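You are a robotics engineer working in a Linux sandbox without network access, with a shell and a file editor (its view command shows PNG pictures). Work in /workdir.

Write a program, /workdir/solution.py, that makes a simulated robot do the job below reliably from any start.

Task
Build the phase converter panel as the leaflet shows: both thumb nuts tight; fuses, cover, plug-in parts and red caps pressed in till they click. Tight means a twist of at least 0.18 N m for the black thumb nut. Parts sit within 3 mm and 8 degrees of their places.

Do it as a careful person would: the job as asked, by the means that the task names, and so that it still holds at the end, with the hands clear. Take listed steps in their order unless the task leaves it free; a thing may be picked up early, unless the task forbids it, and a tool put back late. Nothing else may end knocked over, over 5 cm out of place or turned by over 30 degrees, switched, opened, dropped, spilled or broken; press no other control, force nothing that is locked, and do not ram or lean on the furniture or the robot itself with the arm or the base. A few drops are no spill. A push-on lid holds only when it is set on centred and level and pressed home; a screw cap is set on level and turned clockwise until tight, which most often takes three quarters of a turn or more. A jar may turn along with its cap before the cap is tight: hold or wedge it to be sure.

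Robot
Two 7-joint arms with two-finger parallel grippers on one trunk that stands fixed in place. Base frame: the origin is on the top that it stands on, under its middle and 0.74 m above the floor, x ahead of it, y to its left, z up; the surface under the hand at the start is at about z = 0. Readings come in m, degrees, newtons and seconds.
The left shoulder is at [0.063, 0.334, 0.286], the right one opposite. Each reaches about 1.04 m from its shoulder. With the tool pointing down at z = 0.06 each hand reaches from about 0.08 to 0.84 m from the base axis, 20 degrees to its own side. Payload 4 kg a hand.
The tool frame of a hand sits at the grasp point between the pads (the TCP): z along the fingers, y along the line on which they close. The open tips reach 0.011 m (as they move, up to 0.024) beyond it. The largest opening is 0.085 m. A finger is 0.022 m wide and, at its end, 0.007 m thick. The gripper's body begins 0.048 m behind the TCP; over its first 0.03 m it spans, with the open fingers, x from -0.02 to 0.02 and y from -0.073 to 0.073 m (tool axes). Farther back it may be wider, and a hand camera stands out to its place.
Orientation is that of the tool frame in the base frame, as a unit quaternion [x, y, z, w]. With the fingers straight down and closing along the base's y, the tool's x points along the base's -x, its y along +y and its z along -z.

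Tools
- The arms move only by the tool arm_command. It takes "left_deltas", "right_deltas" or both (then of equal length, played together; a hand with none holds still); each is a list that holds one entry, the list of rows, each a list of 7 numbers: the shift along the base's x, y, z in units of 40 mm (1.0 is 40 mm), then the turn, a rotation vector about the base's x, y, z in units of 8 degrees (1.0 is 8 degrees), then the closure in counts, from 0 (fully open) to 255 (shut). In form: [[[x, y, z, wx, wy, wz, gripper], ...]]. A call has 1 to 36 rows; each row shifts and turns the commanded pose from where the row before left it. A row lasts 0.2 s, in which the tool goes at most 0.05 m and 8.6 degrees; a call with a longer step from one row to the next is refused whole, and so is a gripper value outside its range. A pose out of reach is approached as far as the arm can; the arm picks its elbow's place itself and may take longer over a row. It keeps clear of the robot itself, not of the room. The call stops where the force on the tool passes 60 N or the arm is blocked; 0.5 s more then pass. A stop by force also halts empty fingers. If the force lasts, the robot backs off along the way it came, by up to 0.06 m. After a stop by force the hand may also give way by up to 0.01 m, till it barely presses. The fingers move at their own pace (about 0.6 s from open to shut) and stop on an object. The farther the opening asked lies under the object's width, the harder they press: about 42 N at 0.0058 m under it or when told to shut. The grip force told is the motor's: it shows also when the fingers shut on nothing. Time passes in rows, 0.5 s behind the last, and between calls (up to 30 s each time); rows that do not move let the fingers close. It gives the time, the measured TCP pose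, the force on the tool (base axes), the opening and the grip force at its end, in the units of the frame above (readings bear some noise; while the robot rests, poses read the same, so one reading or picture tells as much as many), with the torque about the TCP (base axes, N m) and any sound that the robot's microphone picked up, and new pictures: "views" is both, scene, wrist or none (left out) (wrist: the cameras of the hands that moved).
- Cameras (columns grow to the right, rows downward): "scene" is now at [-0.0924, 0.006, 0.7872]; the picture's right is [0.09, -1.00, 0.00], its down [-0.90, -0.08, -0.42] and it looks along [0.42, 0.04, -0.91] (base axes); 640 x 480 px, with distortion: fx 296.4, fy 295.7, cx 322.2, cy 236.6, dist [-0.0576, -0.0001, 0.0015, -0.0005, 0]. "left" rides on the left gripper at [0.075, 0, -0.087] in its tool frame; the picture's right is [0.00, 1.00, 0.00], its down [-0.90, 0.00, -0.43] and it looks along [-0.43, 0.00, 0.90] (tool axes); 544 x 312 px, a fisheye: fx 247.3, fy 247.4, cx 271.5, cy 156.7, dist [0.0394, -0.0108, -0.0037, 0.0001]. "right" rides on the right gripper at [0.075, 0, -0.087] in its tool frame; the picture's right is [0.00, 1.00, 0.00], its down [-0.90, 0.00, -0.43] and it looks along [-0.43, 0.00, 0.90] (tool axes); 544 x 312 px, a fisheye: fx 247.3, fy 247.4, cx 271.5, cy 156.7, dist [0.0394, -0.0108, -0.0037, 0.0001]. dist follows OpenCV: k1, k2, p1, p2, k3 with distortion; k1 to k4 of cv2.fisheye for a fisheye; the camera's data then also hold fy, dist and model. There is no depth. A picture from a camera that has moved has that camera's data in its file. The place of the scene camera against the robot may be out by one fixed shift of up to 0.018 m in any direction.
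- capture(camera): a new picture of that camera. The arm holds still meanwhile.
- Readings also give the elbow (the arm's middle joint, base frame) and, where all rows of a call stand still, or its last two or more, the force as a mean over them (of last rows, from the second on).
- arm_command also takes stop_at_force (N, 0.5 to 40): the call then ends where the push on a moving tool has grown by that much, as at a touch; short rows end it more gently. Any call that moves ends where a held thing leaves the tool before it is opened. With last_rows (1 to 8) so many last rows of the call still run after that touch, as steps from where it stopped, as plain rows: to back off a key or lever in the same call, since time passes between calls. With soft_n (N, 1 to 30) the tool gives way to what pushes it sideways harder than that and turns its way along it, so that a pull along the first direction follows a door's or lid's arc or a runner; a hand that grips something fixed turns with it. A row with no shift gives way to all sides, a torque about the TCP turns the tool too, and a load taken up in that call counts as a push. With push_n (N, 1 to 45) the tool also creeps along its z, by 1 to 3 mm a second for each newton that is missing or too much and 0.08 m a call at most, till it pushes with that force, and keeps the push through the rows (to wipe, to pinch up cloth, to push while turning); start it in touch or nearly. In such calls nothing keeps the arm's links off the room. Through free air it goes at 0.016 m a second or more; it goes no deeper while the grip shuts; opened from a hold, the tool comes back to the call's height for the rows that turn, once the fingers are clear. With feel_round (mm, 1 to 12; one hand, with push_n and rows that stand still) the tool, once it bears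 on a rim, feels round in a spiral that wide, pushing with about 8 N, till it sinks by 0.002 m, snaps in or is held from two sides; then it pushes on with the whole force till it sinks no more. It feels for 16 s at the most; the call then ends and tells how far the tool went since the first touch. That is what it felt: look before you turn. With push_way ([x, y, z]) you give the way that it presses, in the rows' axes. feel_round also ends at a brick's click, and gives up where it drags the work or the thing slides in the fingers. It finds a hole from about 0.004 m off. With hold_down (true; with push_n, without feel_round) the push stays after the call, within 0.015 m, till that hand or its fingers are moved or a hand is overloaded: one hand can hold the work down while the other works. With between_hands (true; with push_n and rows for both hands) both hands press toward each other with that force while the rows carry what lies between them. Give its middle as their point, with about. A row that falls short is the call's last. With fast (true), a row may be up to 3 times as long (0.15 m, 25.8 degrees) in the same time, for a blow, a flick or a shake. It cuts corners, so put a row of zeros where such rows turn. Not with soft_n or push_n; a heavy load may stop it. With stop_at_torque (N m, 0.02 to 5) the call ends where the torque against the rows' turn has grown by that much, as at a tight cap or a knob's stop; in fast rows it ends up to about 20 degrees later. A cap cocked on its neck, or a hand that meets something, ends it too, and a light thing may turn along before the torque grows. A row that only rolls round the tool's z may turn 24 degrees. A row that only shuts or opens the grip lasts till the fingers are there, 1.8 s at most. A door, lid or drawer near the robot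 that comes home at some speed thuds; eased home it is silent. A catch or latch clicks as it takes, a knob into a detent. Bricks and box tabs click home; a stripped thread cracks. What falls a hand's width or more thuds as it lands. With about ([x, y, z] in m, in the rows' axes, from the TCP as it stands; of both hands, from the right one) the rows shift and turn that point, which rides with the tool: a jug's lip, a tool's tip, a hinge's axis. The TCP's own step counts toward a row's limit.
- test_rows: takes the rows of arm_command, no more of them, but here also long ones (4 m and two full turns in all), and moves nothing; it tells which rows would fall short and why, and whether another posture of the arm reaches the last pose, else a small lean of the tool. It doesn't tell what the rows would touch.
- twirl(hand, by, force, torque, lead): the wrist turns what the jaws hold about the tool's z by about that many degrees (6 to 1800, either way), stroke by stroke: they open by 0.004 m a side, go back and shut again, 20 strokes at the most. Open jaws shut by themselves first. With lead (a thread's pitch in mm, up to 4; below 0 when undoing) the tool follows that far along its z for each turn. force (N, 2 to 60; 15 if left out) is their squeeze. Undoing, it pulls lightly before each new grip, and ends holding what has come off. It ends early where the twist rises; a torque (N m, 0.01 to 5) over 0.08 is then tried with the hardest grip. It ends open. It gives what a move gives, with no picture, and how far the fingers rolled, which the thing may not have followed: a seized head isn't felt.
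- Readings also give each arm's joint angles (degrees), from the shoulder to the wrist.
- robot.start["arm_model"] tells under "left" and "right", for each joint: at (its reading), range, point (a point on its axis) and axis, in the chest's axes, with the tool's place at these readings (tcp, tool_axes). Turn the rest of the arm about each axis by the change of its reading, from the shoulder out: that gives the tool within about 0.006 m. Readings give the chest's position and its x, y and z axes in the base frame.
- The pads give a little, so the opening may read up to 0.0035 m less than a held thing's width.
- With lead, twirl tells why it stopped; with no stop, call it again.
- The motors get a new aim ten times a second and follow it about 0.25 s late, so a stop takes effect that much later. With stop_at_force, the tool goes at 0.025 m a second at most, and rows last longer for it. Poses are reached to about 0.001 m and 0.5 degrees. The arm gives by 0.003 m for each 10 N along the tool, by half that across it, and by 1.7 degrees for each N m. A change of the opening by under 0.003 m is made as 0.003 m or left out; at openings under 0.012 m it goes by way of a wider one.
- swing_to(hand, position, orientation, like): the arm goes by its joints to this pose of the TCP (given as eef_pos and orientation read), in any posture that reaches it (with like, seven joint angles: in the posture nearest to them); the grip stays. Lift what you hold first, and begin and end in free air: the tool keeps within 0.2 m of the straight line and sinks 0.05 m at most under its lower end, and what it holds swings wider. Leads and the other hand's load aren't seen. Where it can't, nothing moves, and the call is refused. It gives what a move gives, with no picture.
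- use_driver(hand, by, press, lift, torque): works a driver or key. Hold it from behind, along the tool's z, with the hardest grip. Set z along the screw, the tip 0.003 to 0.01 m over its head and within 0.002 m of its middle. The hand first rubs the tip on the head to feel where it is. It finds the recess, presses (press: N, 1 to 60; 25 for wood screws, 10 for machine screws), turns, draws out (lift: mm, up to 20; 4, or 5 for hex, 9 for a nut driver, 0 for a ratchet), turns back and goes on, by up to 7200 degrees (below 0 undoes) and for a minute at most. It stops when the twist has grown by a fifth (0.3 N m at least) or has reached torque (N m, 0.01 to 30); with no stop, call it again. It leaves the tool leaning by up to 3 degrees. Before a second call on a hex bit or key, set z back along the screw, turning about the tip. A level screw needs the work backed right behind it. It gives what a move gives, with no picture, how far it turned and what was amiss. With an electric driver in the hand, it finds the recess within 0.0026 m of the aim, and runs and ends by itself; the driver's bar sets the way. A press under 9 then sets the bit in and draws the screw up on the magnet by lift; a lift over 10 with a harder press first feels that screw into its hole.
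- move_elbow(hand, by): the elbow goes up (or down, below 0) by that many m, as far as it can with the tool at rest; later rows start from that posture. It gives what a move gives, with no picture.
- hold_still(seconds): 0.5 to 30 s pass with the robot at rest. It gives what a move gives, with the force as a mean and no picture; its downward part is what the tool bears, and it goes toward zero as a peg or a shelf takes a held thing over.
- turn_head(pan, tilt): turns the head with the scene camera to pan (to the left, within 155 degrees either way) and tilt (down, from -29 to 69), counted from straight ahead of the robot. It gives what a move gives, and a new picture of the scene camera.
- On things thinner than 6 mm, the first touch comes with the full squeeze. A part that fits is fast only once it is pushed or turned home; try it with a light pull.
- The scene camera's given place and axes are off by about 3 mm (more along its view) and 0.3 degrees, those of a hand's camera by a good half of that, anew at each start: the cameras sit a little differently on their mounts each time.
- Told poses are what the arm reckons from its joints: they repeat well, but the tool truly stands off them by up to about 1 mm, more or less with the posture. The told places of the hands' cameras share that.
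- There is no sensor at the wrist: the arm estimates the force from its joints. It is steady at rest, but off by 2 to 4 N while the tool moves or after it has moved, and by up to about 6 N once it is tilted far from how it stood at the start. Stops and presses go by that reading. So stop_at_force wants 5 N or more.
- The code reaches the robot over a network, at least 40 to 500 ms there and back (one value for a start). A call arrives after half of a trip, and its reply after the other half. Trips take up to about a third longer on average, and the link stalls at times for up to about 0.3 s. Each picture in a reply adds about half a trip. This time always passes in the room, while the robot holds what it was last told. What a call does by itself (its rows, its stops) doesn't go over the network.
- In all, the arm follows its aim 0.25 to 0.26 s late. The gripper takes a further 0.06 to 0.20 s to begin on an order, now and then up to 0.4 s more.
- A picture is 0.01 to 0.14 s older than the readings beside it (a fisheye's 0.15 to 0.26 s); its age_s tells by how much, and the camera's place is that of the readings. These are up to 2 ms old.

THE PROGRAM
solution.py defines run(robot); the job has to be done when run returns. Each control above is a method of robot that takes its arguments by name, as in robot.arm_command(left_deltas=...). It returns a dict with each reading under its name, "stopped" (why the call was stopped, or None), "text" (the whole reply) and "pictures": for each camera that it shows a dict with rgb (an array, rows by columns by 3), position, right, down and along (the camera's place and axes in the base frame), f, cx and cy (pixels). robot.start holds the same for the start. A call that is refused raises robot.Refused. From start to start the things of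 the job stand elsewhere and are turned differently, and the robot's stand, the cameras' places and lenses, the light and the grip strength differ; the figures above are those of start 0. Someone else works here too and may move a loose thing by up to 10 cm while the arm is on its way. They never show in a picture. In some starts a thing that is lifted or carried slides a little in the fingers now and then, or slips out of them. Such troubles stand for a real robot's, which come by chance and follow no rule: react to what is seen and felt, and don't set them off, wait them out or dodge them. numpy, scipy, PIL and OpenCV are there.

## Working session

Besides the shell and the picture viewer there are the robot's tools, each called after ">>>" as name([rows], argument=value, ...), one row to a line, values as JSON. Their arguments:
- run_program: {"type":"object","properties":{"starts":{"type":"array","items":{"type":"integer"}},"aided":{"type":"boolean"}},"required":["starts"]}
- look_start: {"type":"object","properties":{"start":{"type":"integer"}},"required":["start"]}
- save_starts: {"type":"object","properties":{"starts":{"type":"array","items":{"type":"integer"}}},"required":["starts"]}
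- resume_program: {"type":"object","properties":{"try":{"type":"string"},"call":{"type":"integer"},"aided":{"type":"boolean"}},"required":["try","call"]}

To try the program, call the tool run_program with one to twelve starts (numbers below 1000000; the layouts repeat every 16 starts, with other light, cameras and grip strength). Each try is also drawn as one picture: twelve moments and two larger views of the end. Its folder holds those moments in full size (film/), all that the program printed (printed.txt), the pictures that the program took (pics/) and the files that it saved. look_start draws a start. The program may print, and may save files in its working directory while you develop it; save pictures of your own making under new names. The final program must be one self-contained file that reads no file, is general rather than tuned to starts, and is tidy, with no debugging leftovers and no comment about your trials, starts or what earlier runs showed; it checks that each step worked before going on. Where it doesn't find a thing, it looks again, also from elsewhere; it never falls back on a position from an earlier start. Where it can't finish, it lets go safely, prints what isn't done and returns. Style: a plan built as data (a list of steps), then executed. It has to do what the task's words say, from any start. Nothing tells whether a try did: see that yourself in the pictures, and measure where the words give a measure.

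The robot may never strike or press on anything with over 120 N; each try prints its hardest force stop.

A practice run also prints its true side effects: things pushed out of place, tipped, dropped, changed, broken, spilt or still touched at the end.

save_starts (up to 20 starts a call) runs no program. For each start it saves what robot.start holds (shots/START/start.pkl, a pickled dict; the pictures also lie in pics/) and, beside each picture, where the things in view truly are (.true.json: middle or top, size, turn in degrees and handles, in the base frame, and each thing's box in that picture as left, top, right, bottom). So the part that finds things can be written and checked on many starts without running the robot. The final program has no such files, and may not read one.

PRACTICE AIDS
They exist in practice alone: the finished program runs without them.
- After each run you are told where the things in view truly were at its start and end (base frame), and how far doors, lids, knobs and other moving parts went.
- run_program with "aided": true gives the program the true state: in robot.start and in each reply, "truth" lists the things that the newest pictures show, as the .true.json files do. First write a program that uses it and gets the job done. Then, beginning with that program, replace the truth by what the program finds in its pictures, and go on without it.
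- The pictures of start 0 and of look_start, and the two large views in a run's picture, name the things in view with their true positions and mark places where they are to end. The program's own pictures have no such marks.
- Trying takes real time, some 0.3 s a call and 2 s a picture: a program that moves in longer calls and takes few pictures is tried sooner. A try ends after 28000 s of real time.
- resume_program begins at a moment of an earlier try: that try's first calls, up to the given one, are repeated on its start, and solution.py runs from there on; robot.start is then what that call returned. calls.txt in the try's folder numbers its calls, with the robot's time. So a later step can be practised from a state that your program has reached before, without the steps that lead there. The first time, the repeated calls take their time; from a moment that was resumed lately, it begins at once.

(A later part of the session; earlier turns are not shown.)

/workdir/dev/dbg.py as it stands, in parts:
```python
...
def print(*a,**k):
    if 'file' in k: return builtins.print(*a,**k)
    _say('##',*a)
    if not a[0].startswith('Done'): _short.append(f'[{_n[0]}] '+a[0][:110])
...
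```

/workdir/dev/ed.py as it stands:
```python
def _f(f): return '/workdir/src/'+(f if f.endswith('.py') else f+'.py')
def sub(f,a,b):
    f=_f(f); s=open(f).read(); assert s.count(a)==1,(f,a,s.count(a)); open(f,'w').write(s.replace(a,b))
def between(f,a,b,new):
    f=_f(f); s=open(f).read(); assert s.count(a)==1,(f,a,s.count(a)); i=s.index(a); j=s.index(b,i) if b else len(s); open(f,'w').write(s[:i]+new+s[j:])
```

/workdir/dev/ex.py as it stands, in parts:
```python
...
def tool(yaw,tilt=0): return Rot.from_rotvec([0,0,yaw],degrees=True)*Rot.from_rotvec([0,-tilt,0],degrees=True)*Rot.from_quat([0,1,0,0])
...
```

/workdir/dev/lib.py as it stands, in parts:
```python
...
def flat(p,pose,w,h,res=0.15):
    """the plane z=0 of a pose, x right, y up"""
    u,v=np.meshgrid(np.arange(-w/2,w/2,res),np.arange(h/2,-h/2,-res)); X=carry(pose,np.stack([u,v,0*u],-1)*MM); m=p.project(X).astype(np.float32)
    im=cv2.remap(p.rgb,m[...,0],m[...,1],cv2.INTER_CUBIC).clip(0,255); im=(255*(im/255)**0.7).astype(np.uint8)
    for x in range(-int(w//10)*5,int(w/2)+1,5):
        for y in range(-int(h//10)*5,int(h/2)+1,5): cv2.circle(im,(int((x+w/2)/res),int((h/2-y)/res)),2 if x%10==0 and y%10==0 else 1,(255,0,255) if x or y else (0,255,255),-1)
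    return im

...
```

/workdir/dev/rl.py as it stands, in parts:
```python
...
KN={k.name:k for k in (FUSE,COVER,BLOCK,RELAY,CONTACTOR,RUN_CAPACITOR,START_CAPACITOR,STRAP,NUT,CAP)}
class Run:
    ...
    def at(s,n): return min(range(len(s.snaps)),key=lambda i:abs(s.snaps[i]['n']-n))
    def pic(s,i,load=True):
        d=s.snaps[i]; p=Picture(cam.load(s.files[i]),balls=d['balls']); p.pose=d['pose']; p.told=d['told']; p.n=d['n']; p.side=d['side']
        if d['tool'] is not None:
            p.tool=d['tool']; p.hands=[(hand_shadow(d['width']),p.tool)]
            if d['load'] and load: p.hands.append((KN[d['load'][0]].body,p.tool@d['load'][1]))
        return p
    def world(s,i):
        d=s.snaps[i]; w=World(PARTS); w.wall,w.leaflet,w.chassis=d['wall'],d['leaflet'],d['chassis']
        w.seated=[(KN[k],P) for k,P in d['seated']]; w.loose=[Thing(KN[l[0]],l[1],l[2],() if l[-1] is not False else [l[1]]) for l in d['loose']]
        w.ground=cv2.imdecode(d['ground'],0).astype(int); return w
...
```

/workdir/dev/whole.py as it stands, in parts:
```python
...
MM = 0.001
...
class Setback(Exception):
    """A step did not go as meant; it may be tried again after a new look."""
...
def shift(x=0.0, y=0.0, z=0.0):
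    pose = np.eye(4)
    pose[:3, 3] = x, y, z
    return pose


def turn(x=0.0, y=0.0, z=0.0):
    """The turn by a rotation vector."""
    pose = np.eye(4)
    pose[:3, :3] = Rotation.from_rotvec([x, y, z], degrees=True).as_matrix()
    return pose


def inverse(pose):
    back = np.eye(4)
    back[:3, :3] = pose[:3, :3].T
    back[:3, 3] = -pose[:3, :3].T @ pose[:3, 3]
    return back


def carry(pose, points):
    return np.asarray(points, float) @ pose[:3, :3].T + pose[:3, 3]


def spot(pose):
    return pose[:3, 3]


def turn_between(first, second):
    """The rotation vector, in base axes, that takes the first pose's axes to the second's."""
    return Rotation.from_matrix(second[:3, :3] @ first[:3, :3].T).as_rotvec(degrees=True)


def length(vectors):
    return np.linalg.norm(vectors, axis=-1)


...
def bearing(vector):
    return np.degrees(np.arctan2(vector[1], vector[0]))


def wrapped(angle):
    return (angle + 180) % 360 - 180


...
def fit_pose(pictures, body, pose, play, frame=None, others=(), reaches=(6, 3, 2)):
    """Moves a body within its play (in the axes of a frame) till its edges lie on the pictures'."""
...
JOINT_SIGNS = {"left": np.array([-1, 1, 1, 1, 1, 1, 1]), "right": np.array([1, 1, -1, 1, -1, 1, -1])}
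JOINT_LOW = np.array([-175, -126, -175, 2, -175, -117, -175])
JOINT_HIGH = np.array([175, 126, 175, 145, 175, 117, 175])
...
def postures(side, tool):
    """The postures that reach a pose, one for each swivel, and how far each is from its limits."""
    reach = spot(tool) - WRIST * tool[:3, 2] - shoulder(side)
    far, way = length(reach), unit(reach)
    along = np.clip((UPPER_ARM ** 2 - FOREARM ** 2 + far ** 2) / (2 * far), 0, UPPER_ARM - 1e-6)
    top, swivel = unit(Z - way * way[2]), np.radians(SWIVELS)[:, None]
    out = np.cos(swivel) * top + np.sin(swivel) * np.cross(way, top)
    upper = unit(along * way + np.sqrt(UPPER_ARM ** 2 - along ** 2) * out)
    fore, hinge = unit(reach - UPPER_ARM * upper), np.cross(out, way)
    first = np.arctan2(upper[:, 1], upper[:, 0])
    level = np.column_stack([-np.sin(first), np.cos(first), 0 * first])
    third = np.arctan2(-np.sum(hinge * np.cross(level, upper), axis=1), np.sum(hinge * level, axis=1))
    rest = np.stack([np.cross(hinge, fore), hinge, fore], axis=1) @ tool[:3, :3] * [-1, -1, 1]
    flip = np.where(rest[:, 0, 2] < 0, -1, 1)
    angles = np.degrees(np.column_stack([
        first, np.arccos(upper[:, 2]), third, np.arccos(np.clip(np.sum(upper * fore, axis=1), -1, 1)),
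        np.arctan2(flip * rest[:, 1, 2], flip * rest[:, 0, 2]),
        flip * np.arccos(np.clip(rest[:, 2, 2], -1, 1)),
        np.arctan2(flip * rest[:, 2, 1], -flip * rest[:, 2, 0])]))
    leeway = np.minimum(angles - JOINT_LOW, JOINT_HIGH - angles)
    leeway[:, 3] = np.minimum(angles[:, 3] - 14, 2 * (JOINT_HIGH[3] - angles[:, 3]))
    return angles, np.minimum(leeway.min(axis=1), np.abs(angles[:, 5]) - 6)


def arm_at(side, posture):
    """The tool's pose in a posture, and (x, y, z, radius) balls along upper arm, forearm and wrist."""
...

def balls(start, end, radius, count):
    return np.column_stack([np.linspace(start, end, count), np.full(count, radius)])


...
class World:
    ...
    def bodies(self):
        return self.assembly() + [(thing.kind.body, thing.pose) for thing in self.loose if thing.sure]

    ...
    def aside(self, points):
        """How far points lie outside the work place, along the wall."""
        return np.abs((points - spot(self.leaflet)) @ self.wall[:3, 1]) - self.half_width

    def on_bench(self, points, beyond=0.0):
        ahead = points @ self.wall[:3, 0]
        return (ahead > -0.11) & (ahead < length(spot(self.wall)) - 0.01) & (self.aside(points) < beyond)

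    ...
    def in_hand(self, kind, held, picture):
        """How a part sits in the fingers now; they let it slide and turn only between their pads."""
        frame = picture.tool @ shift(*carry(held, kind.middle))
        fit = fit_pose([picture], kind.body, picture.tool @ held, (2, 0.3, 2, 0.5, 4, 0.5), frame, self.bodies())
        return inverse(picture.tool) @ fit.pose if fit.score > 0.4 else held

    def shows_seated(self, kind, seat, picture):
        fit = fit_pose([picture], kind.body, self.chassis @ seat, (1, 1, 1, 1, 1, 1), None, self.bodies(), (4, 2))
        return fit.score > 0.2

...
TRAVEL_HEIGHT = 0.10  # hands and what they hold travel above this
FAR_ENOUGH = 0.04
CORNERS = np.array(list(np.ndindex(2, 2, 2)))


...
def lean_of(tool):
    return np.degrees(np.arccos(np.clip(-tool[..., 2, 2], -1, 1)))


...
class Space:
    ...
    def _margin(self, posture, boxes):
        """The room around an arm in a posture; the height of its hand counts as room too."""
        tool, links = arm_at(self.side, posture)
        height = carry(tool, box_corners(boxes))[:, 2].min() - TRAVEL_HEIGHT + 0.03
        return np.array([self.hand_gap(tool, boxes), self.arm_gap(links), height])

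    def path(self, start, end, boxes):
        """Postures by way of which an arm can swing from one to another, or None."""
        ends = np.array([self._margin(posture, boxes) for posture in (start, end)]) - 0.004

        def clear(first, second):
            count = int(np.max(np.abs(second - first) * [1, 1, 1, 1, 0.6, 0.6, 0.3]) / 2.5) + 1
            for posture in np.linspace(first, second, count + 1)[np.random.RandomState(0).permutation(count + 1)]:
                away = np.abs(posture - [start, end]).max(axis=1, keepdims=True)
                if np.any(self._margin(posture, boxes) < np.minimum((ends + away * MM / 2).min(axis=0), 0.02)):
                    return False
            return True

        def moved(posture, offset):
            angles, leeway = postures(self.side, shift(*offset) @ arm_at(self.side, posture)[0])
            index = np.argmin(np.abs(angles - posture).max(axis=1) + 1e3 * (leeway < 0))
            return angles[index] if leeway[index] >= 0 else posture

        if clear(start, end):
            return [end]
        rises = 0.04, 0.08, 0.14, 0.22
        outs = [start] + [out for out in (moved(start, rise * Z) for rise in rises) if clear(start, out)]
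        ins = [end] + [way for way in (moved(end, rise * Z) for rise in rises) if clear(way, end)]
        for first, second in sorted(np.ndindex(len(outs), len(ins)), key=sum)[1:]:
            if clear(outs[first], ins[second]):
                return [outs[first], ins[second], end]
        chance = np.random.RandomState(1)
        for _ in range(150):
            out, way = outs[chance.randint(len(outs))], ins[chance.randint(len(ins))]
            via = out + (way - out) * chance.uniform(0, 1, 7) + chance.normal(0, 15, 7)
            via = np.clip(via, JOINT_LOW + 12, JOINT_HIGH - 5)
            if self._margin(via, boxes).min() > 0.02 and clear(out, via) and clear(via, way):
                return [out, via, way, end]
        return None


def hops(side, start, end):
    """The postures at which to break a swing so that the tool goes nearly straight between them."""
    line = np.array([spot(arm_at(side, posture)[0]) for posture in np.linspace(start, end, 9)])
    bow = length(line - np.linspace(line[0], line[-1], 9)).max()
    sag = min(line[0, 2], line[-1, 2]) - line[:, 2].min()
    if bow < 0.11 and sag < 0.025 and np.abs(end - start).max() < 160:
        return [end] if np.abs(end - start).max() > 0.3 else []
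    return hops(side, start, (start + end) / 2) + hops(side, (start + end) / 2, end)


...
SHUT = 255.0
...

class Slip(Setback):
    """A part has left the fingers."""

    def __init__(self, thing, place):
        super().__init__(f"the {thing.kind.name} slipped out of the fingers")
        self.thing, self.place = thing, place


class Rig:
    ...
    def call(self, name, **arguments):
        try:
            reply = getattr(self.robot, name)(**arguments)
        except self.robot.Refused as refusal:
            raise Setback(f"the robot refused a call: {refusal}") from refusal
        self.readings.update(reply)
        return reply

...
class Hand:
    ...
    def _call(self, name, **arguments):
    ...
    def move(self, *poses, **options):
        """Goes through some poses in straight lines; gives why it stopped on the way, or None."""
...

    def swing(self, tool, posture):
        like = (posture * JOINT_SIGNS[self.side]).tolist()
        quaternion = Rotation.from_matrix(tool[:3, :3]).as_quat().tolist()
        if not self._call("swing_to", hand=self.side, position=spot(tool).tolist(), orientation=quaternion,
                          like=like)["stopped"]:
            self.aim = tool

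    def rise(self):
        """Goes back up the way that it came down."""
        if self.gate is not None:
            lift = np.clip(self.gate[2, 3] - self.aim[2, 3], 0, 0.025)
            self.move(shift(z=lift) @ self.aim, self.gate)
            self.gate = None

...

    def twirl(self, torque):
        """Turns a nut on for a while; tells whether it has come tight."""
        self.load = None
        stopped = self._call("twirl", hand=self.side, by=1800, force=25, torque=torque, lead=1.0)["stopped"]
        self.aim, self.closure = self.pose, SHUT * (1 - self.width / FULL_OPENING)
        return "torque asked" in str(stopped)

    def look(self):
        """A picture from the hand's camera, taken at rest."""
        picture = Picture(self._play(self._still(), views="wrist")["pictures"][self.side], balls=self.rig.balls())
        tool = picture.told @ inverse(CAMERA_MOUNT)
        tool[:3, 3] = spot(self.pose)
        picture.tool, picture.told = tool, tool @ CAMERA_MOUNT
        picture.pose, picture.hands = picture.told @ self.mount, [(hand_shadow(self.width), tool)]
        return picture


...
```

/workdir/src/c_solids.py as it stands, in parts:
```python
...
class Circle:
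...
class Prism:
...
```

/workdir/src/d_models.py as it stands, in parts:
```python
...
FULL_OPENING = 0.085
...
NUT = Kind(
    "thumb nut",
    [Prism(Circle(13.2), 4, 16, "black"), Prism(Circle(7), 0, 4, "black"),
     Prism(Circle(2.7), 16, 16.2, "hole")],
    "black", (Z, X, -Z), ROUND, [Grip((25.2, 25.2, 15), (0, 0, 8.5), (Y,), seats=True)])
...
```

```bash
cd /workdir/dev; python - <<'E'
from ed import *
sub('d_models','''[Prism(Circle(13.2), 4, 16, "black"), Prism(Circle(7), 0, 4, "black"),
     Prism(Circle(2.7), 16, 16.2, "hole")],''','''[Prism(Circle(12.6), 4, 16, "black"), Prism(Circle(7), 0, 4, "black"),
     Prism(Circle(3.1), 16, 16.2, "hole")],''')
E
python - <<'E'
from lib import *
from rl import *
for n,st in ((17,19),(17,2),(17,8),(16,3)):
    R=Run(n,st); last=None
    for i,d in enumerate(R.snaps):
        if not d['load']: last=None; continue
        if last: continue
        last=True
        k=KN[d['load'][0]]; held=d['load'][1]; p=R.pic(i,False); w=R.world(i)
        frame=p.tool@shift(*carry(held,k.middle)); out=[]
        for play in ((0,0,0,0,0,0),(2,.3,2,.5,.5,.5),(2,.3,2,.5,4,.5)):
            f=fit_pose([p],k.body,p.tool@held,play,frame,w.bodies()); h=inverse(p.tool)@f.pose
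            out.append('%.2f '%f.score+(str(np.round((carry(h,k.middle)-carry(held,k.middle))/MM,1)[::2])+' %.1f'%turn_between(held,h)[1] if play[0] else ''))
        print(st,d['n'],k.name[:9],round(lean_of(p.tool)),'|'.join(out))
E
```

```text
19 35 fuse 0 0.36 |0.69 [-0.4 -0.4] -0.1|0.81 [-0.5 -0.8] -1.9
19 57 fuse 0 0.56 |0.59 [ 0.7 -1.3] -0.1|0.74 [ 0.  -0.4] -2.0
19 84 fuse 15 0.55 |0.69 [-0.6  0.2] 0.1|0.68 [-0.5 -0.1] 0.4
19 103 fuse 0 0.53 |0.73 [-0.3  0. ] 0.0|0.70 [-0.3  0. ] 0.1
19 129 fuse cove 30 0.64 |0.98 [-0.1 -0.1] 0.0|0.98 [-0.1 -0.1] 0.0
19 147 fuse cove 0 0.59 |0.81 [-0.3  0.2] -0.6|0.81 [-0.3  0.1] -0.7
19 169 green ter 0 0.56 |0.84 [-0.5  0.7] -0.7|0.85 [-0.7  1. ] -1.4
19 189 green ter 48 0.58 |0.84 [-0.6  0.5] -0.4|0.83 [-0.8  0.7] -0.7
19 208 green ter 0 0.51 |0.69 [-0.7  0.6] -0.4|0.71 [-0.5  0.2] -0.9
19 236 blue rela 42 0.21 |0.80 [-1.1 -0.1] -0.2|0.77 [-1.1 -0. ] -0.2
19 254 blue rela 0 0.54 |0.65 [-0.6  0.7] 0.6|0.68 [-0.5  1. ] 2.1
19 285 white con 0 0.62 |0.91 [ 0.6 -1.4] -0.1|0.91 [ 0.7 -1.6] -0.2
19 304 white con 48 0.36 |0.86 [-0.4 -0.7] -0.4|0.87 [-0.5 -1.8] -2.1
19 323 white con 0 0.42 |0.84 [ 0.4 -2.1] -0.8|0.85 [ 0.4 -2.3] -0.9
19 346 run capac 0 0.48 |0.56 [ 0.4 -1.8] -0.5|0.58 [ 0.7 -2.3] -1.0
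19 387 run capac 0 0.42 |0.49 [ 1.  -2.9] -0.3|0.50 [ 1.1 -3.2] -0.6
19 429 run capac 0 0.48 |0.57 [ 0.8 -1.7] -0.5|0.58 [ 1.  -2.2] -0.8
19 471 run capac 0 0.44 |0.60 [-0.  -0.5] -0.4|0.59 [ 0.2 -1. ] -0.6
19 491 start cap 0 0.45 |0.59 [ 0.2 -0.7] -0.3|0.59 [ 0.5 -1.1] -0.6
19 513 run capac 0 0.45 |0.62 [-0.2 -0.9] -0.1|0.62 [-0.1 -1. ] -0.2
19 537 clamp str 0 0.43 |0.87 [0.3 0. ] 0.1|0.87 [0.3 0. ] 0.1
19 556 thumb nut 0 0.50 |0.82 [ 0.6 -1.8] 0.1|0.86 [ 0.9 -2.1] 3.6
19 589 thumb nut 0 0.64 |0.80 [ 0.8 -1.6] 0.1|0.85 [ 1.2 -2. ] 4.3
2 35 fuse 0 0.34 |0.81 [-0.5 -0.5] -0.0|0.82 [-0.5 -0.4] -0.3
2 59 fuse 0 0.08 |0.82 [-0.9 -0.9] -0.1|0.84 [-1.  -0.9] -0.7
2 83 fuse 0 0.35 |0.82 [-0.3 -0.8] -0.2|0.86 [-0.6 -0.7] -1.1
2 109 fuse cove 48 0.70 |0.85 [-0.7 -0.3] 0.4|0.86 [-0.9  0. ] 1.1
2 133 fuse cove 0 0.48 |0.69 [-0.1 -0. ] -0.5|0.69 [-0.1 -0.1] -0.6
2 162 green ter 48 0.48 |0.61 [-1.  2.] 0.7|0.74 [-0.7  2. ] 3.6
2 187 green ter 0 0.41 |0.80 [-0.4 -0.6] -0.5|0.81 [-0.2 -0.9] -1.0
2 218 blue rela 48 0.11 |0.75 [-1.8  0.6] -0.6|0.75 [-1.9  0.7] -0.8
2 237 blue rela 0 0.48 |0.61 [-0.5  0.5] 0.7|0.68 [-1.2  1.4] 2.0
2 269 white con 0 0.85 |0.98 [0.1 0.1] -0.0|0.99 [0.1 0. ] -0.2
2 290 white con 42 0.40 |0.19 [-0.9 -0.3] 0.0|0.57 [-0.6 -3.1] -4.3
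2 309 white con 0 0.24 |0.36 [ 0.  -0.1] -0.1|0.35 [-0.7  0.1] -1.1
2 329 white con 0 0.36 |0.70 [ 0.2 -1.9] -0.7|0.72 [ 0.5 -2.4] -1.0
2 352 run capac 0 0.41 |0.59 [ 0.5 -1.9] -0.0|0.59 [ 0.5 -1.9] -0.1
2 371 start cap 0 0.33 |0.44 [ 0.4 -1.7] 0.1|0.43 [ 0.4 -1.6] 0.2
2 390 run capac 0 0.38 |0.62 [-0.1 -1.4] -0.2|0.62 [-0.1 -1.5] -0.3
2 414 clamp str 0 0.61 |0.83 [-0.1 -0.4] 0.3|0.83 [-0.1 -0.3] 0.4
2 432 thumb nut 0 0.49 |0.82 [ 0.4 -1.4] 0.1|0.93 [ 0.9 -2.1] 4.4
2 454 thumb nut 0 0.28 |0.82 [-0.  -1.5] 0.1|0.92 [ 0.6 -2.2] 4.6
8 38 fuse 30 0.69 |0.83 [-0.9  1. ] 0.2|0.80 [-0.5  0.5] 0.8
8 58 fuse 0 0.51 |0.72 [-0.5  0.2] -0.1|0.70 [-0.6  0.2] -0.5
8 82 fuse 0 0.61 |0.72 [-0.4  0.2] -0.1|0.75 [-0.5  0.1] -0.5
8 108 fuse 0 0.19 |0.62 [-1.1 -0.6] -0.1|0.66 [-1.4 -0.3] -0.8
8 131 fuse cove 0 0.44 |0.74 [-0.8  0.4] -0.3|0.75 [-0.8  0.3] -0.4
8 157 green ter 48 0.08 |0.69 [1.6 2.2] 0.4|0.69 [1.6 2.5] 1.7
8 178 green ter 0 0.44 |0.84 [-0.8  0.2] 0.0|0.84 [-0.8  0.2] 0.0
8 205 blue rela 48 0.57 |0.77 [-0.8  0.8] -0.6|0.77 [-0.9  0.8] -0.8
8 224 blue rela 0 0.51 |0.62 [-0.9  0.7] 0.2|0.69 [-0.4  0.2] -0.9
8 256 white con 0 0.66 |0.95 [-0.3 -0.2] 0.0|0.95 [-0.1 -0.1] 0.3
8 298 white con 42 0.57 |0.91 [-0.7  0.9] 0.1|0.95 [-0.5  2.3] 3.9
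8 324 white con 42 0.37 |0.81 [-0.7  0.1] -0.0|0.82 [-0.7  0.1] -0.1
3 38 fuse 0 0.72 |0.78 [ 0.2 -0.3] -0.1|0.84 [-0.  -0.2] -1.1
3 80 fuse 15 0.69 |0.80 [-0.4  0.1] -0.1|0.81 [-0.6  0.3] -0.4
3 98 fuse 0 0.39 |0.80 [-0.6  0.1] -0.0|0.81 [-0.6 -0. ] -0.1
3 251 fuse 0 0.15 |0.59 [-1.1 -0.6] -0.1|0.69 [-1.4 -0.3] -1.2
3 282 fuse cove 30 0.81 |0.98 [-0.3  0. ] -0.1|0.98 [-0.3  0. ] -0.1
3 300 fuse cove 0 0.58 |0.72 [-0.3  0.5] -0.2|0.72 [-0.3  0.5] -0.3
3 340 fuse cove 0 0.14 |0.35 [ 1.8 -1.8] -0.5|0.64 [ 2.1 -6.6] -10.6
3 368 green ter 0 0.57 |0.73 [-1.1  1.6] -0.6|0.76 [-0.7  0.7] -2.1
3 397 green ter 0 0.41 |0.50 [0.  0.5] -0.0|0.59 [0.1 0.5] -2.3
3 430 green ter 48 0.33 |0.69 [-1.7  0.9] 0.3|0.73 [-1.8  1.3] 2.1
3 449 green ter 0 0.51 |0.64 [ 1.7 -1.9] 0.0|0.82 [0.6 0.1] 4.1
3 479 blue rela 48 0.47 |0.99 [-0.6 -0.2] -0.0|0.99 [-0.6 -0.2] -0.1
3 498 blue rela 0 0.48 |0.76 [-0.9  0.1] -0.2|0.76 [-0.8 -0. ] -0.4
3 528 white con 0 0.46 |0.92 [-0.  -0.9] -0.2|0.92 [ 0.  -1.1] -0.3
```

```bash
cd /workdir/dev; python - <<'E'
from lib import *
from rl import *
S=[]
for st,n in ((19,556),(19,589),(2,432),(2,454)):
    R=Run(17,st); i=R.at(n); S.append((R.pic(i,False),R.snaps[i]['load'][1],R.world(i)))
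ims=[flat(p,p.tool@held@shift(z=.016)@turn(z=-bearing((held[:3,:3].T@X))*-1),44,44,0.1) for p,held,w in S]
cv2.imwrite('/workdir/pics/a.png',np.hstack(ims)[...,::-1])
for r in (12.2,12.6,13):
  for top,bot in ((16,4),(16,3),(16,5),(16,6)):
    body=[Prism(Circle(r),bot,top,'black'),Prism(Circle(7),0,bot,'black'),Prism(Circle(3.1),top,top+.2,'hole')]; out=[]
    for p,held,w in S:
        frame=p.tool@shift(*carry(held,NUT.middle)); f=fit_pose([p],body,p.tool@held,(2,.3,2,.5,4,.5),frame,w.bodies()); h=inverse(p.tool)@f.pose
        out.append([f.score,*((carry(h,NUT.middle)-carry(held,NUT.middle))/MM)[::2],turn_between(held,h)[1]])
    print(r,top,bot,np.mean(out,axis=0).round(2))
E
```

```text
12.2 16 4 [ 0.89  2.19 -3.92  3.32]
12.2 16 3 [ 0.9   0.92 -2.49  2.3 ]
12.2 16 5 [ 0.83  3.36 -5.27  3.87]
12.2 16 6 [ 0.62  3.56 -5.69  3.36]
12.6 16 4 [ 0.89  0.9  -2.12  4.26]
12.6 16 3 [ 0.9  -0.44 -0.65  3.34]
12.6 16 5 [ 0.85  2.18 -3.6   4.53]
12.6 16 6 [ 0.73  3.02 -4.6   4.3 ]
13 16 4 [ 0.88 -0.32 -0.45  5.28]
13 16 3 [ 0.88 -1.78  1.14  4.35]
13 16 5 [ 0.84  0.99 -1.9   5.38]
13 16 6 [ 0.77  1.99 -3.03  4.93]
```

View /workdir/pics/a.png

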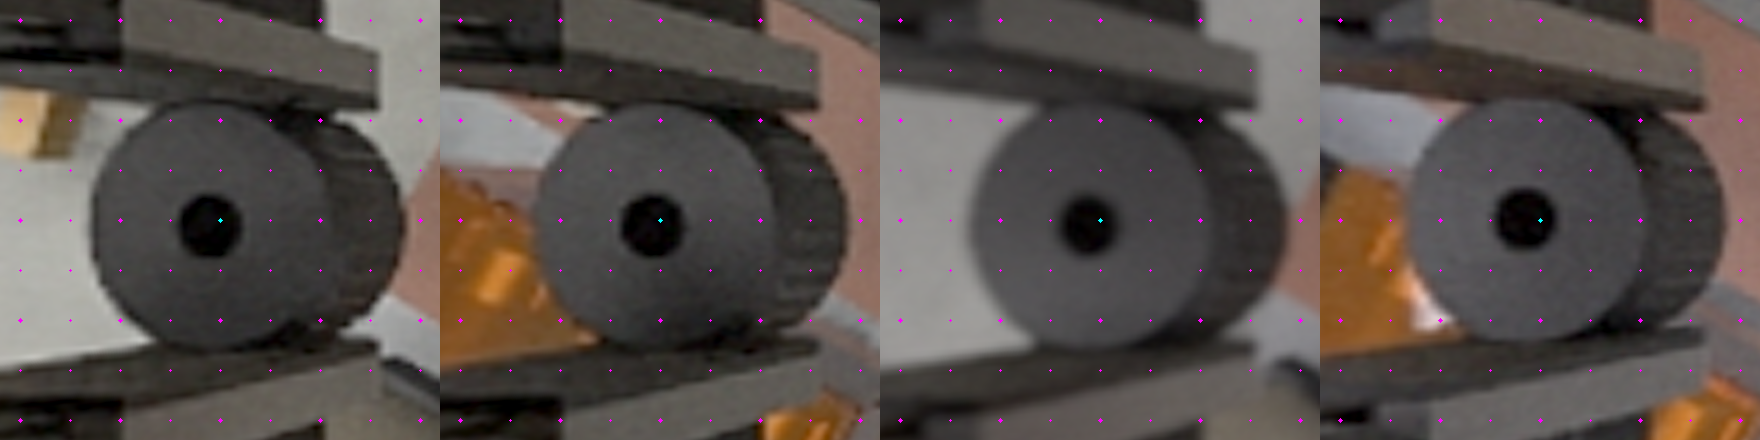

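```bash
cd /workdir/dev; python - <<'E'
from lib import *
from rl import *
S=[]
for st,n in ((19,556),(19,589),(2,432),(2,454)):
    R=Run(17,st); i=R.at(n); S.append((R.pic(i,False),R.snaps[i]['load'][1],R.world(i)))
for r,bot in ((12,2),(12,2.5),(12.15,2),(12.15,2.5),(12.3,2)):
    top=16
    body=[Prism(Circle(r),bot,top,'black'),Prism(Circle(7),0,bot,'black'),Prism(Circle(3.1),top,top+.2,'hole')]; out=[]
    for p,held,w in S:
        frame=p.tool@shift(*carry(held,NUT.middle)); f=fit_pose([p],body,p.tool@held,(2,.3,2,.5,4,.5),frame,w.bodies()); h=inverse(p.tool)@f.pose
        out.append([f.score,*((carry(h,NUT.middle)-carry(held,NUT.middle))/MM)[::2],turn_between(held,h)[1]])
    print(r,top,bot,np.mean(out,axis=0).round(2))
E
cat ../src/c_solids.py | sed -n 1,158p
```

```text
12 16 2 [ 0.89  0.39 -2.11  0.57]
12 16 2.5 [ 0.89  0.96 -2.72  1.17]
12.15 16 2 [ 0.89 -0.13 -1.41  0.96]
12.15 16 2.5 [ 0.9   0.43 -2.    1.54]
12.3 16 2 [ 0.89 -0.65 -0.69  1.31]


# ---------------------------------------------------------------------------------------------
# Solids.  A body is a list of prisms along its z axis; their measures are written in mm.
# ---------------------------------------------------------------------------------------------

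COLOURS = {
    "bench": (128, 130, 126), "plate": (140, 144, 156), "black": (48, 48, 50),
    "gold": (200, 150, 55), "red": (195, 50, 45), "green": (55, 150, 65), "blue": (40, 85, 165),
    "cream": (215, 202, 180), "yellow": (200, 155, 30), "brown": (160, 95, 75),
    "amber": (125, 62, 18), "orange": (225, 115, 45), "steel": (150, 150, 152),
    "grey": (148, 146, 150), "white": (215, 215, 215), "hole": (15, 15, 15),
    "unknown": (np.nan, np.nan, np.nan),
}


class Circle:
    def __init__(self, radius, x=0.0, y=0.0):
        self.radius, self.centre = radius * MM, np.array([x, y]) * MM
        self.points = self.centre + self.radius * RING[:, :2]

    def span(self, origin, rays):
        """Where flat rays enter and leave the outline, and its outward normals there."""
        start = origin - self.centre
        square = np.maximum(np.sum(rays * rays, axis=1), 1e-12)
        middle = -(rays @ start) / square
        half2 = middle ** 2 - (start @ start - self.radius ** 2) / square
        half = np.where(half2 > 0, np.sqrt(np.abs(half2)), -1e3)
        enter, leave = middle - half, middle + half
        return enter, leave, unit(start + rays * enter[:, None]), unit(start + rays * leave[:, None])

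    def rim(self, step):
        """Points along the outline and its direction there."""
        angles = np.linspace(0, 2 * np.pi, max(12, int(2 * np.pi * self.radius / step)), False)
        out = np.column_stack([np.cos(angles), np.sin(angles)])
        return self.centre + self.radius * out, out[:, ::-1] * [-1, 1]

    def corners(self, eye):
        """The points at which upright edges show from the eye."""
        toward = eye - self.centre
        if length(toward) <= self.radius:
            return np.zeros((0, 2))
        angles = np.arctan2(*toward[::-1]) + np.arccos(self.radius / length(toward)) * np.array([1, -1])
        return self.centre + self.radius * np.column_stack([np.cos(angles), np.sin(angles)])


class Rect:
    """A rectangle; `cut` takes off its corner toward -x and -y."""

    def __init__(self, width, depth, x=0.0, y=0.0, cut=0.0):
        a, b = width / 2, depth / 2
        first = [(-a, cut - b), (cut - a, -b)] if cut else [(-a, -b)]
        self.centre = np.array([x, y]) * MM
        self.points = np.array(first + [(a, -b), (a, b), (-a, b)]) * MM + self.centre
        self.sides = np.roll(self.points, -1, axis=0) - self.points
        self.normals = unit(self.sides[:, ::-1] * [1, -1])

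    def span(self, origin, rays):
        rate = rays @ self.normals.T
        rate[np.abs(rate) < 1e-12] = 1e-12
        reach = np.sum((self.points - origin) * self.normals, axis=1) / rate
        enters, leaves = np.where(rate < 0, reach, -1e3), np.where(rate > 0, reach, 1e3)
        return (enters.max(axis=1), leaves.min(axis=1),
                self.normals[enters.argmax(axis=1)], self.normals[leaves.argmin(axis=1)])

    def rim(self, step):
        counts = np.maximum(1, np.round(length(self.sides) / step)).astype(int)
        side = np.repeat(np.arange(len(counts)), counts)
        share = np.concatenate([(np.arange(n) + 0.5) / n for n in counts])
        return self.points[side] + self.sides[side] * share[:, None], unit(self.sides)[side]

    def corners(self, _eye):
        return self.points


class Prism:
    def __init__(self, outline, low, high, colour, holes=()):
        self.outline, self.holes, self.colour = outline, holes, colour
        self.low, self.high = low * MM, high * MM
        self.middle = np.append(outline.centre, (self.low + self.high) / 2)
        rim = [*outline.points, *outline.rim(0.03)[0]] if np.ptp(outline.points) > 0.2 else outline.points
        self.hull = np.array([[*point, z] for point in rim for z in (self.low, self.high)])
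        self.reach = length(self.hull - self.middle).max()

    def hit(self, origin, rays):
        """How far each ray goes to meet the prism (inf if it misses), and the normal there."""
        climb = np.where(np.abs(rays[:, 2]) < 1e-9, 1e-9, rays[:, 2])
        ends = (np.array([[self.low], [self.high]]) - origin[2]) / climb
        enter, leave, side, _ = self.outline.span(origin[:2], rays[:, :2])
        on_end = ends.min(axis=0) > enter
        enter, leave = np.maximum(enter, ends.min(axis=0)), np.minimum(leave, ends.max(axis=0))
        for hole in self.holes:
            first, last, _, wall = hole.span(origin[:2], rays[:, :2])
            through = (first <= enter) & (enter < last)
            enter, on_end = np.where(through, last, enter), on_end & ~through
            side = np.where(through[:, None], -wall, side)
        normals = np.column_stack([side * ~on_end[:, None], -np.sign(climb) * on_end])
        return np.where((enter < leave) & (enter > 0), enter, np.inf), normals

    def edges(self, eye, step):
        """Points on the prism's edges as the eye sees them, and the edges' directions."""
        points, ways = [], []
        count = max(1, round((self.high - self.low) / step))
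        heights = self.low + (np.arange(count) + 0.5) / count * (self.high - self.low)
        for outline in (self.outline, *self.holes):
            rim, along = outline.rim(step)
            for height in (self.low, self.high) if self.high - self.low > MM / 2 else (self.high,):
                points.append(np.column_stack([rim, np.full(len(rim), height)]))
                ways.append(np.column_stack([along, np.zeros(len(rim))]))
            for corner in outline.corners(eye[:2]) if count > 1 else ():
                points.append(np.column_stack([np.tile(corner, (count, 1)), heights]))
                ways.append(np.tile(UP, (count, 1)))
        return np.concatenate(points), np.concatenate(ways)

    def surface(self, step):
        """Points all over the prism's outside."""
        rim = self.outline.rim(step)[0]
        if isinstance(self.outline, Rect):
            rim = np.concatenate([rim, self.outline.points])
        heights = np.linspace(self.low, self.high, 2 + int((self.high - self.low) / step))
        points = [np.column_stack([rim, np.full(len(rim), height)]) for height in heights]
        lines = [np.arange(low + step, high - step / 2, step) for low, high in zip(rim.min(axis=0), rim.max(axis=0))]
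        inside = np.dstack(np.meshgrid(*lines)).reshape(-1, 2)
        if isinstance(self.outline, Circle):
            inside = inside[length(inside - self.outline.centre) < self.outline.radius]
        points += [np.column_stack([inside, np.full(len(inside), z)]) for z in (self.low, self.high)]
        return np.concatenate(points)


def skin(body, step):
    return np.concatenate([prism.surface(step) for prism in body])


def cast(scene, origin, rays):
    """What rays meet in a scene of (body, pose) pairs.

    Gives each ray's depth, the colour to expect there and the number of the body (-1: none).
    """
    depth = np.full(len(rays), np.inf)
    colour = np.tile(np.array(COLOURS["bench"], float), (len(rays), 1))
    owner = np.full(len(rays), -1)
    for number, (body, pose) in enumerate(scene):
        eye, ways = carry(inverse(pose), origin), rays @ pose[:3, :3]
        for prism in body:
            toward = prism.middle - eye
            near = np.flatnonzero(toward @ toward - (ways @ toward) ** 2 < prism.reach ** 2)
            if not len(near):
                continue
            reach, normals = prism.hit(eye, ways[near])
            closer = reach < depth[near]
            near = near[closer]
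            shade = 0.6 + 0.4 * np.clip(normals[closer] @ pose[2, :3], 0, 1)
            depth[near], owner[near] = reach[closer], number
            colour[near] = shade[:, None] * COLOURS[prism.colour]
            if prism.colour == "amber":  # it mirrors the bench where it is seen at a slant
                gloss = (1 + np.sum(normals[closer] * ways[near], axis=1, keepdims=True)) ** 3
                colour[near] += gloss * (COLOURS["bench"] - colour[near])
    return depth, colour, owner
```

```bash
cd /workdir/dev; python - <<'E'
from ed import *
sub('d_models','''[Prism(Circle(12.6), 4, 16, "black"), Prism(Circle(7), 0, 4, "black"),''','''[Prism(Circle(12.3), 2, 16, "black"), Prism(Circle(7), 0, 2, "black"),''')
# kinematics
sub('f_kinematics','''    angles = np.degrees(np.column_stack([
        first, np.arccos(upper[:, 2]), third, np.arccos(np.clip(np.sum(upper * fore, axis=1), -1, 1)),
''','''    back = np.abs(third) > np.pi / 2
    angles = wrapped(np.degrees(np.column_stack([
        first + np.pi * back, np.where(back, -1, 1) * np.arccos(upper[:, 2]), third + np.pi * back,
        np.arccos(np.clip(np.sum(upper * fore, axis=1), -1, 1)),
''')
sub('f_kinematics','''-flip * rest[:, 2, 0])]))''','''-flip * rest[:, 2, 0])])))''')
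sub('f_kinematics','''def balls(start, end''','''def raised(side, posture, height):
    """The nearest posture in which the tool stands higher."""
    goal = shift(z=height) @ arm_at(side, posture)[0]

    def misses(angles):
        tool = arm_at(side, angles)[0]
        return np.concatenate([(spot(tool) - spot(goal)) / MM, turn_between(goal, tool), (angles - posture) / 5])

    bounds = JOINT_LOW + 2, JOINT_HIGH - 2
    return least_squares(misses, np.clip(posture, *bounds), bounds=bounds, max_nfev=12).x


def span(first, second):
    """About how far an arm swings between two postures."""
    return np.max(np.abs(second - first) * [1, 1, 1, 1, 0.6, 0.6, 0.3])


def balls(start, end''')
between('i_space','''        def clear(first, second):''','''def hops(''','''        def clear(first, second):
            count = int(span(first, second) / 2.5) + 2
            for posture in np.linspace(first, second, count)[chance.permutation(count)]:
                away = np.abs(posture - [start, end]).max(axis=1, keepdims=True)
                if np.any(self._margin(posture, boxes) < np.minimum((ends + away * MM / 2).min(axis=0), 0.02)):
                    return False
            return True

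        def shortened(way):
            if len(way) == 1:
                return []
            last = next((index for index in range(len(way) - 1, 1, -1) if clear(way[0], way[index])), 1)
            return [way[last], *shortened(way[last:])]

        if clear(start, end):
            return [end]
        trees = [[start]], [[end]]  # the clear ways that lead out from either end
        for attempt in range(700):
            own, others = trees[attempt % 2], trees[1 - attempt % 2]
            if attempt < 2 * len(RISES):
                stem, tip = own[0], raised(self.side, own[0][0], RISES[attempt // 2])
            else:
                aim = start + (end - start) * chance.uniform(0, 1, 7) + chance.normal(0, 10 + attempt / 12, 7)
                aim = np.clip(aim, JOINT_LOW + 12, JOINT_HIGH - 5)
                stem = min(own, key=lambda way: span(way[-1], aim))
                tip = stem[-1] + (aim - stem[-1]) * min(1, 40 / span(stem[-1], aim))
            if clear(stem[-1], tip):
                own.append([*stem, tip])
                for other in sorted(others, key=lambda way: span(way[-1], tip))[:4]:
                    if clear(tip, other[-1]):
                        return shortened((own[-1] + other[::-1])[::-1 if attempt % 2 else 1])
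        return None


''')
sub('i_space','''        ends = np.array([self._margin(posture, boxes) for posture in (start, end)]) - 0.004
''','''        ends = np.array([self._margin(posture, boxes) for posture in (start, end)]) - 0.004
        chance = np.random.default_rng()
''')
sub('i_space','''FAR_ENOUGH = 0.04
''','''FAR_ENOUGH = 0.04
RISES = 0.03, 0.07, 0.13, 0.22  # by which a hand may first go up to get past something
''')
# rig
between('k_rig','''    def swing(self, tool, posture):''','''    def rise(self):''','''    def swing(self, tool, posture):
        """Goes to a pose by the joints; if the robot will not, the tool is led along the same way."""
        like = (posture * JOINT_SIGNS[self.side]).tolist()
        quaternion = Rotation.from_matrix(tool[:3, :3]).as_quat().tolist()
        try:
            if not self._call("swing_to", hand=self.side, position=spot(tool).tolist(), orientation=quaternion,
                              like=like)["stopped"]:
                self.aim = tool
        except Refusal:
            self.move(*(arm_at(self.side, between)[0] for between in np.linspace(self.posture, posture, 7)[1:-1]), tool)

''')
sub('k_rig','''raise Setback(f"the robot refused a call: {refusal}") from refusal''','''raise Refusal(f"the robot refused a call: {refusal}") from refusal''')
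sub('k_rig','''class Slip(Setback):''','''class Refusal(Setback):
    """The robot did not take a call."""


class Slip(Setback):''')
between('k_rig','''    def twirl(self, torque):''','''    def look(self):''','''    def twirl(self, by, torque):
        """Turns a nut, and ends open; tells whether it has come tight."""
        self.load = None
        reply = self._call("twirl", hand=self.side, by=by, force=25, torque=torque, lead=float(np.sign(by)))
        self.aim, self.closure = self.pose, SHUT * (1 - self.width / FULL_OPENING)
        return "torque asked" in str(reply["stopped"])

''')
# world
sub('h_world','''        return (ahead > -0.11) & (ahead < length(spot(self.wall)) - 0.01) & (self.aside(points) < beyond)''','''        inside = (ahead > -0.2) & (ahead < length(spot(self.wall)) - 0.01) & (self.aside(points) < beyond)
        return inside & (points[..., 0] > -0.03)''')
between('h_world','''        fit = fit_pose([picture], kind.body, picture.tool @ held, (2, 0.3''','''    def shows_seated''','''        steady, slid = (fit_pose([picture], kind.body, picture.tool @ held, play, frame, self.bodies())
                        for play in ((1, 0.3, 0.6, 0.5, 0.4, 0.5), (3, 0.3, 3, 0.5, 6, 0.5)))
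        fit = slid if slid.score > steady.score + 0.1 else steady
        return inverse(picture.tool) @ fit.pose if fit.score > 0.4 else held

''')
E
grep -n "on_bench" ../src/*.py
```

```text
../src/b_camera.py:134:    def __init__(self, picture, on_bench):
../src/b_camera.py:138:        few = values[::4, ::4][on_bench[::4, ::4]] if on_bench.sum() > 500 else values[::4, ::4].reshape(-1, 3)
../src/b_camera.py:143:        plain = on_bench & (length(values[..., :2]) < 0.06) & (np.abs(values[..., 2] + 0.1) < 0.35)
../src/h_world.py:74:    def on_bench(self, points, beyond=0.0):
../src/h_world.py:104:        outside = ~picture.shows(picture.pixels) | (slant > 1.9) | ~self.on_bench(picture.ground, 0.15)
../src/h_world.py:257:        unknown = self.on_bench(CELLS) & WITHIN_REACH & ~taken & ~self.searched
../src/h_world.py:286:        free = bare & ~taken & ~ROBOT_FEET & self.on_bench(CELLS - 0.06 * self.wall[:3, 0])
```

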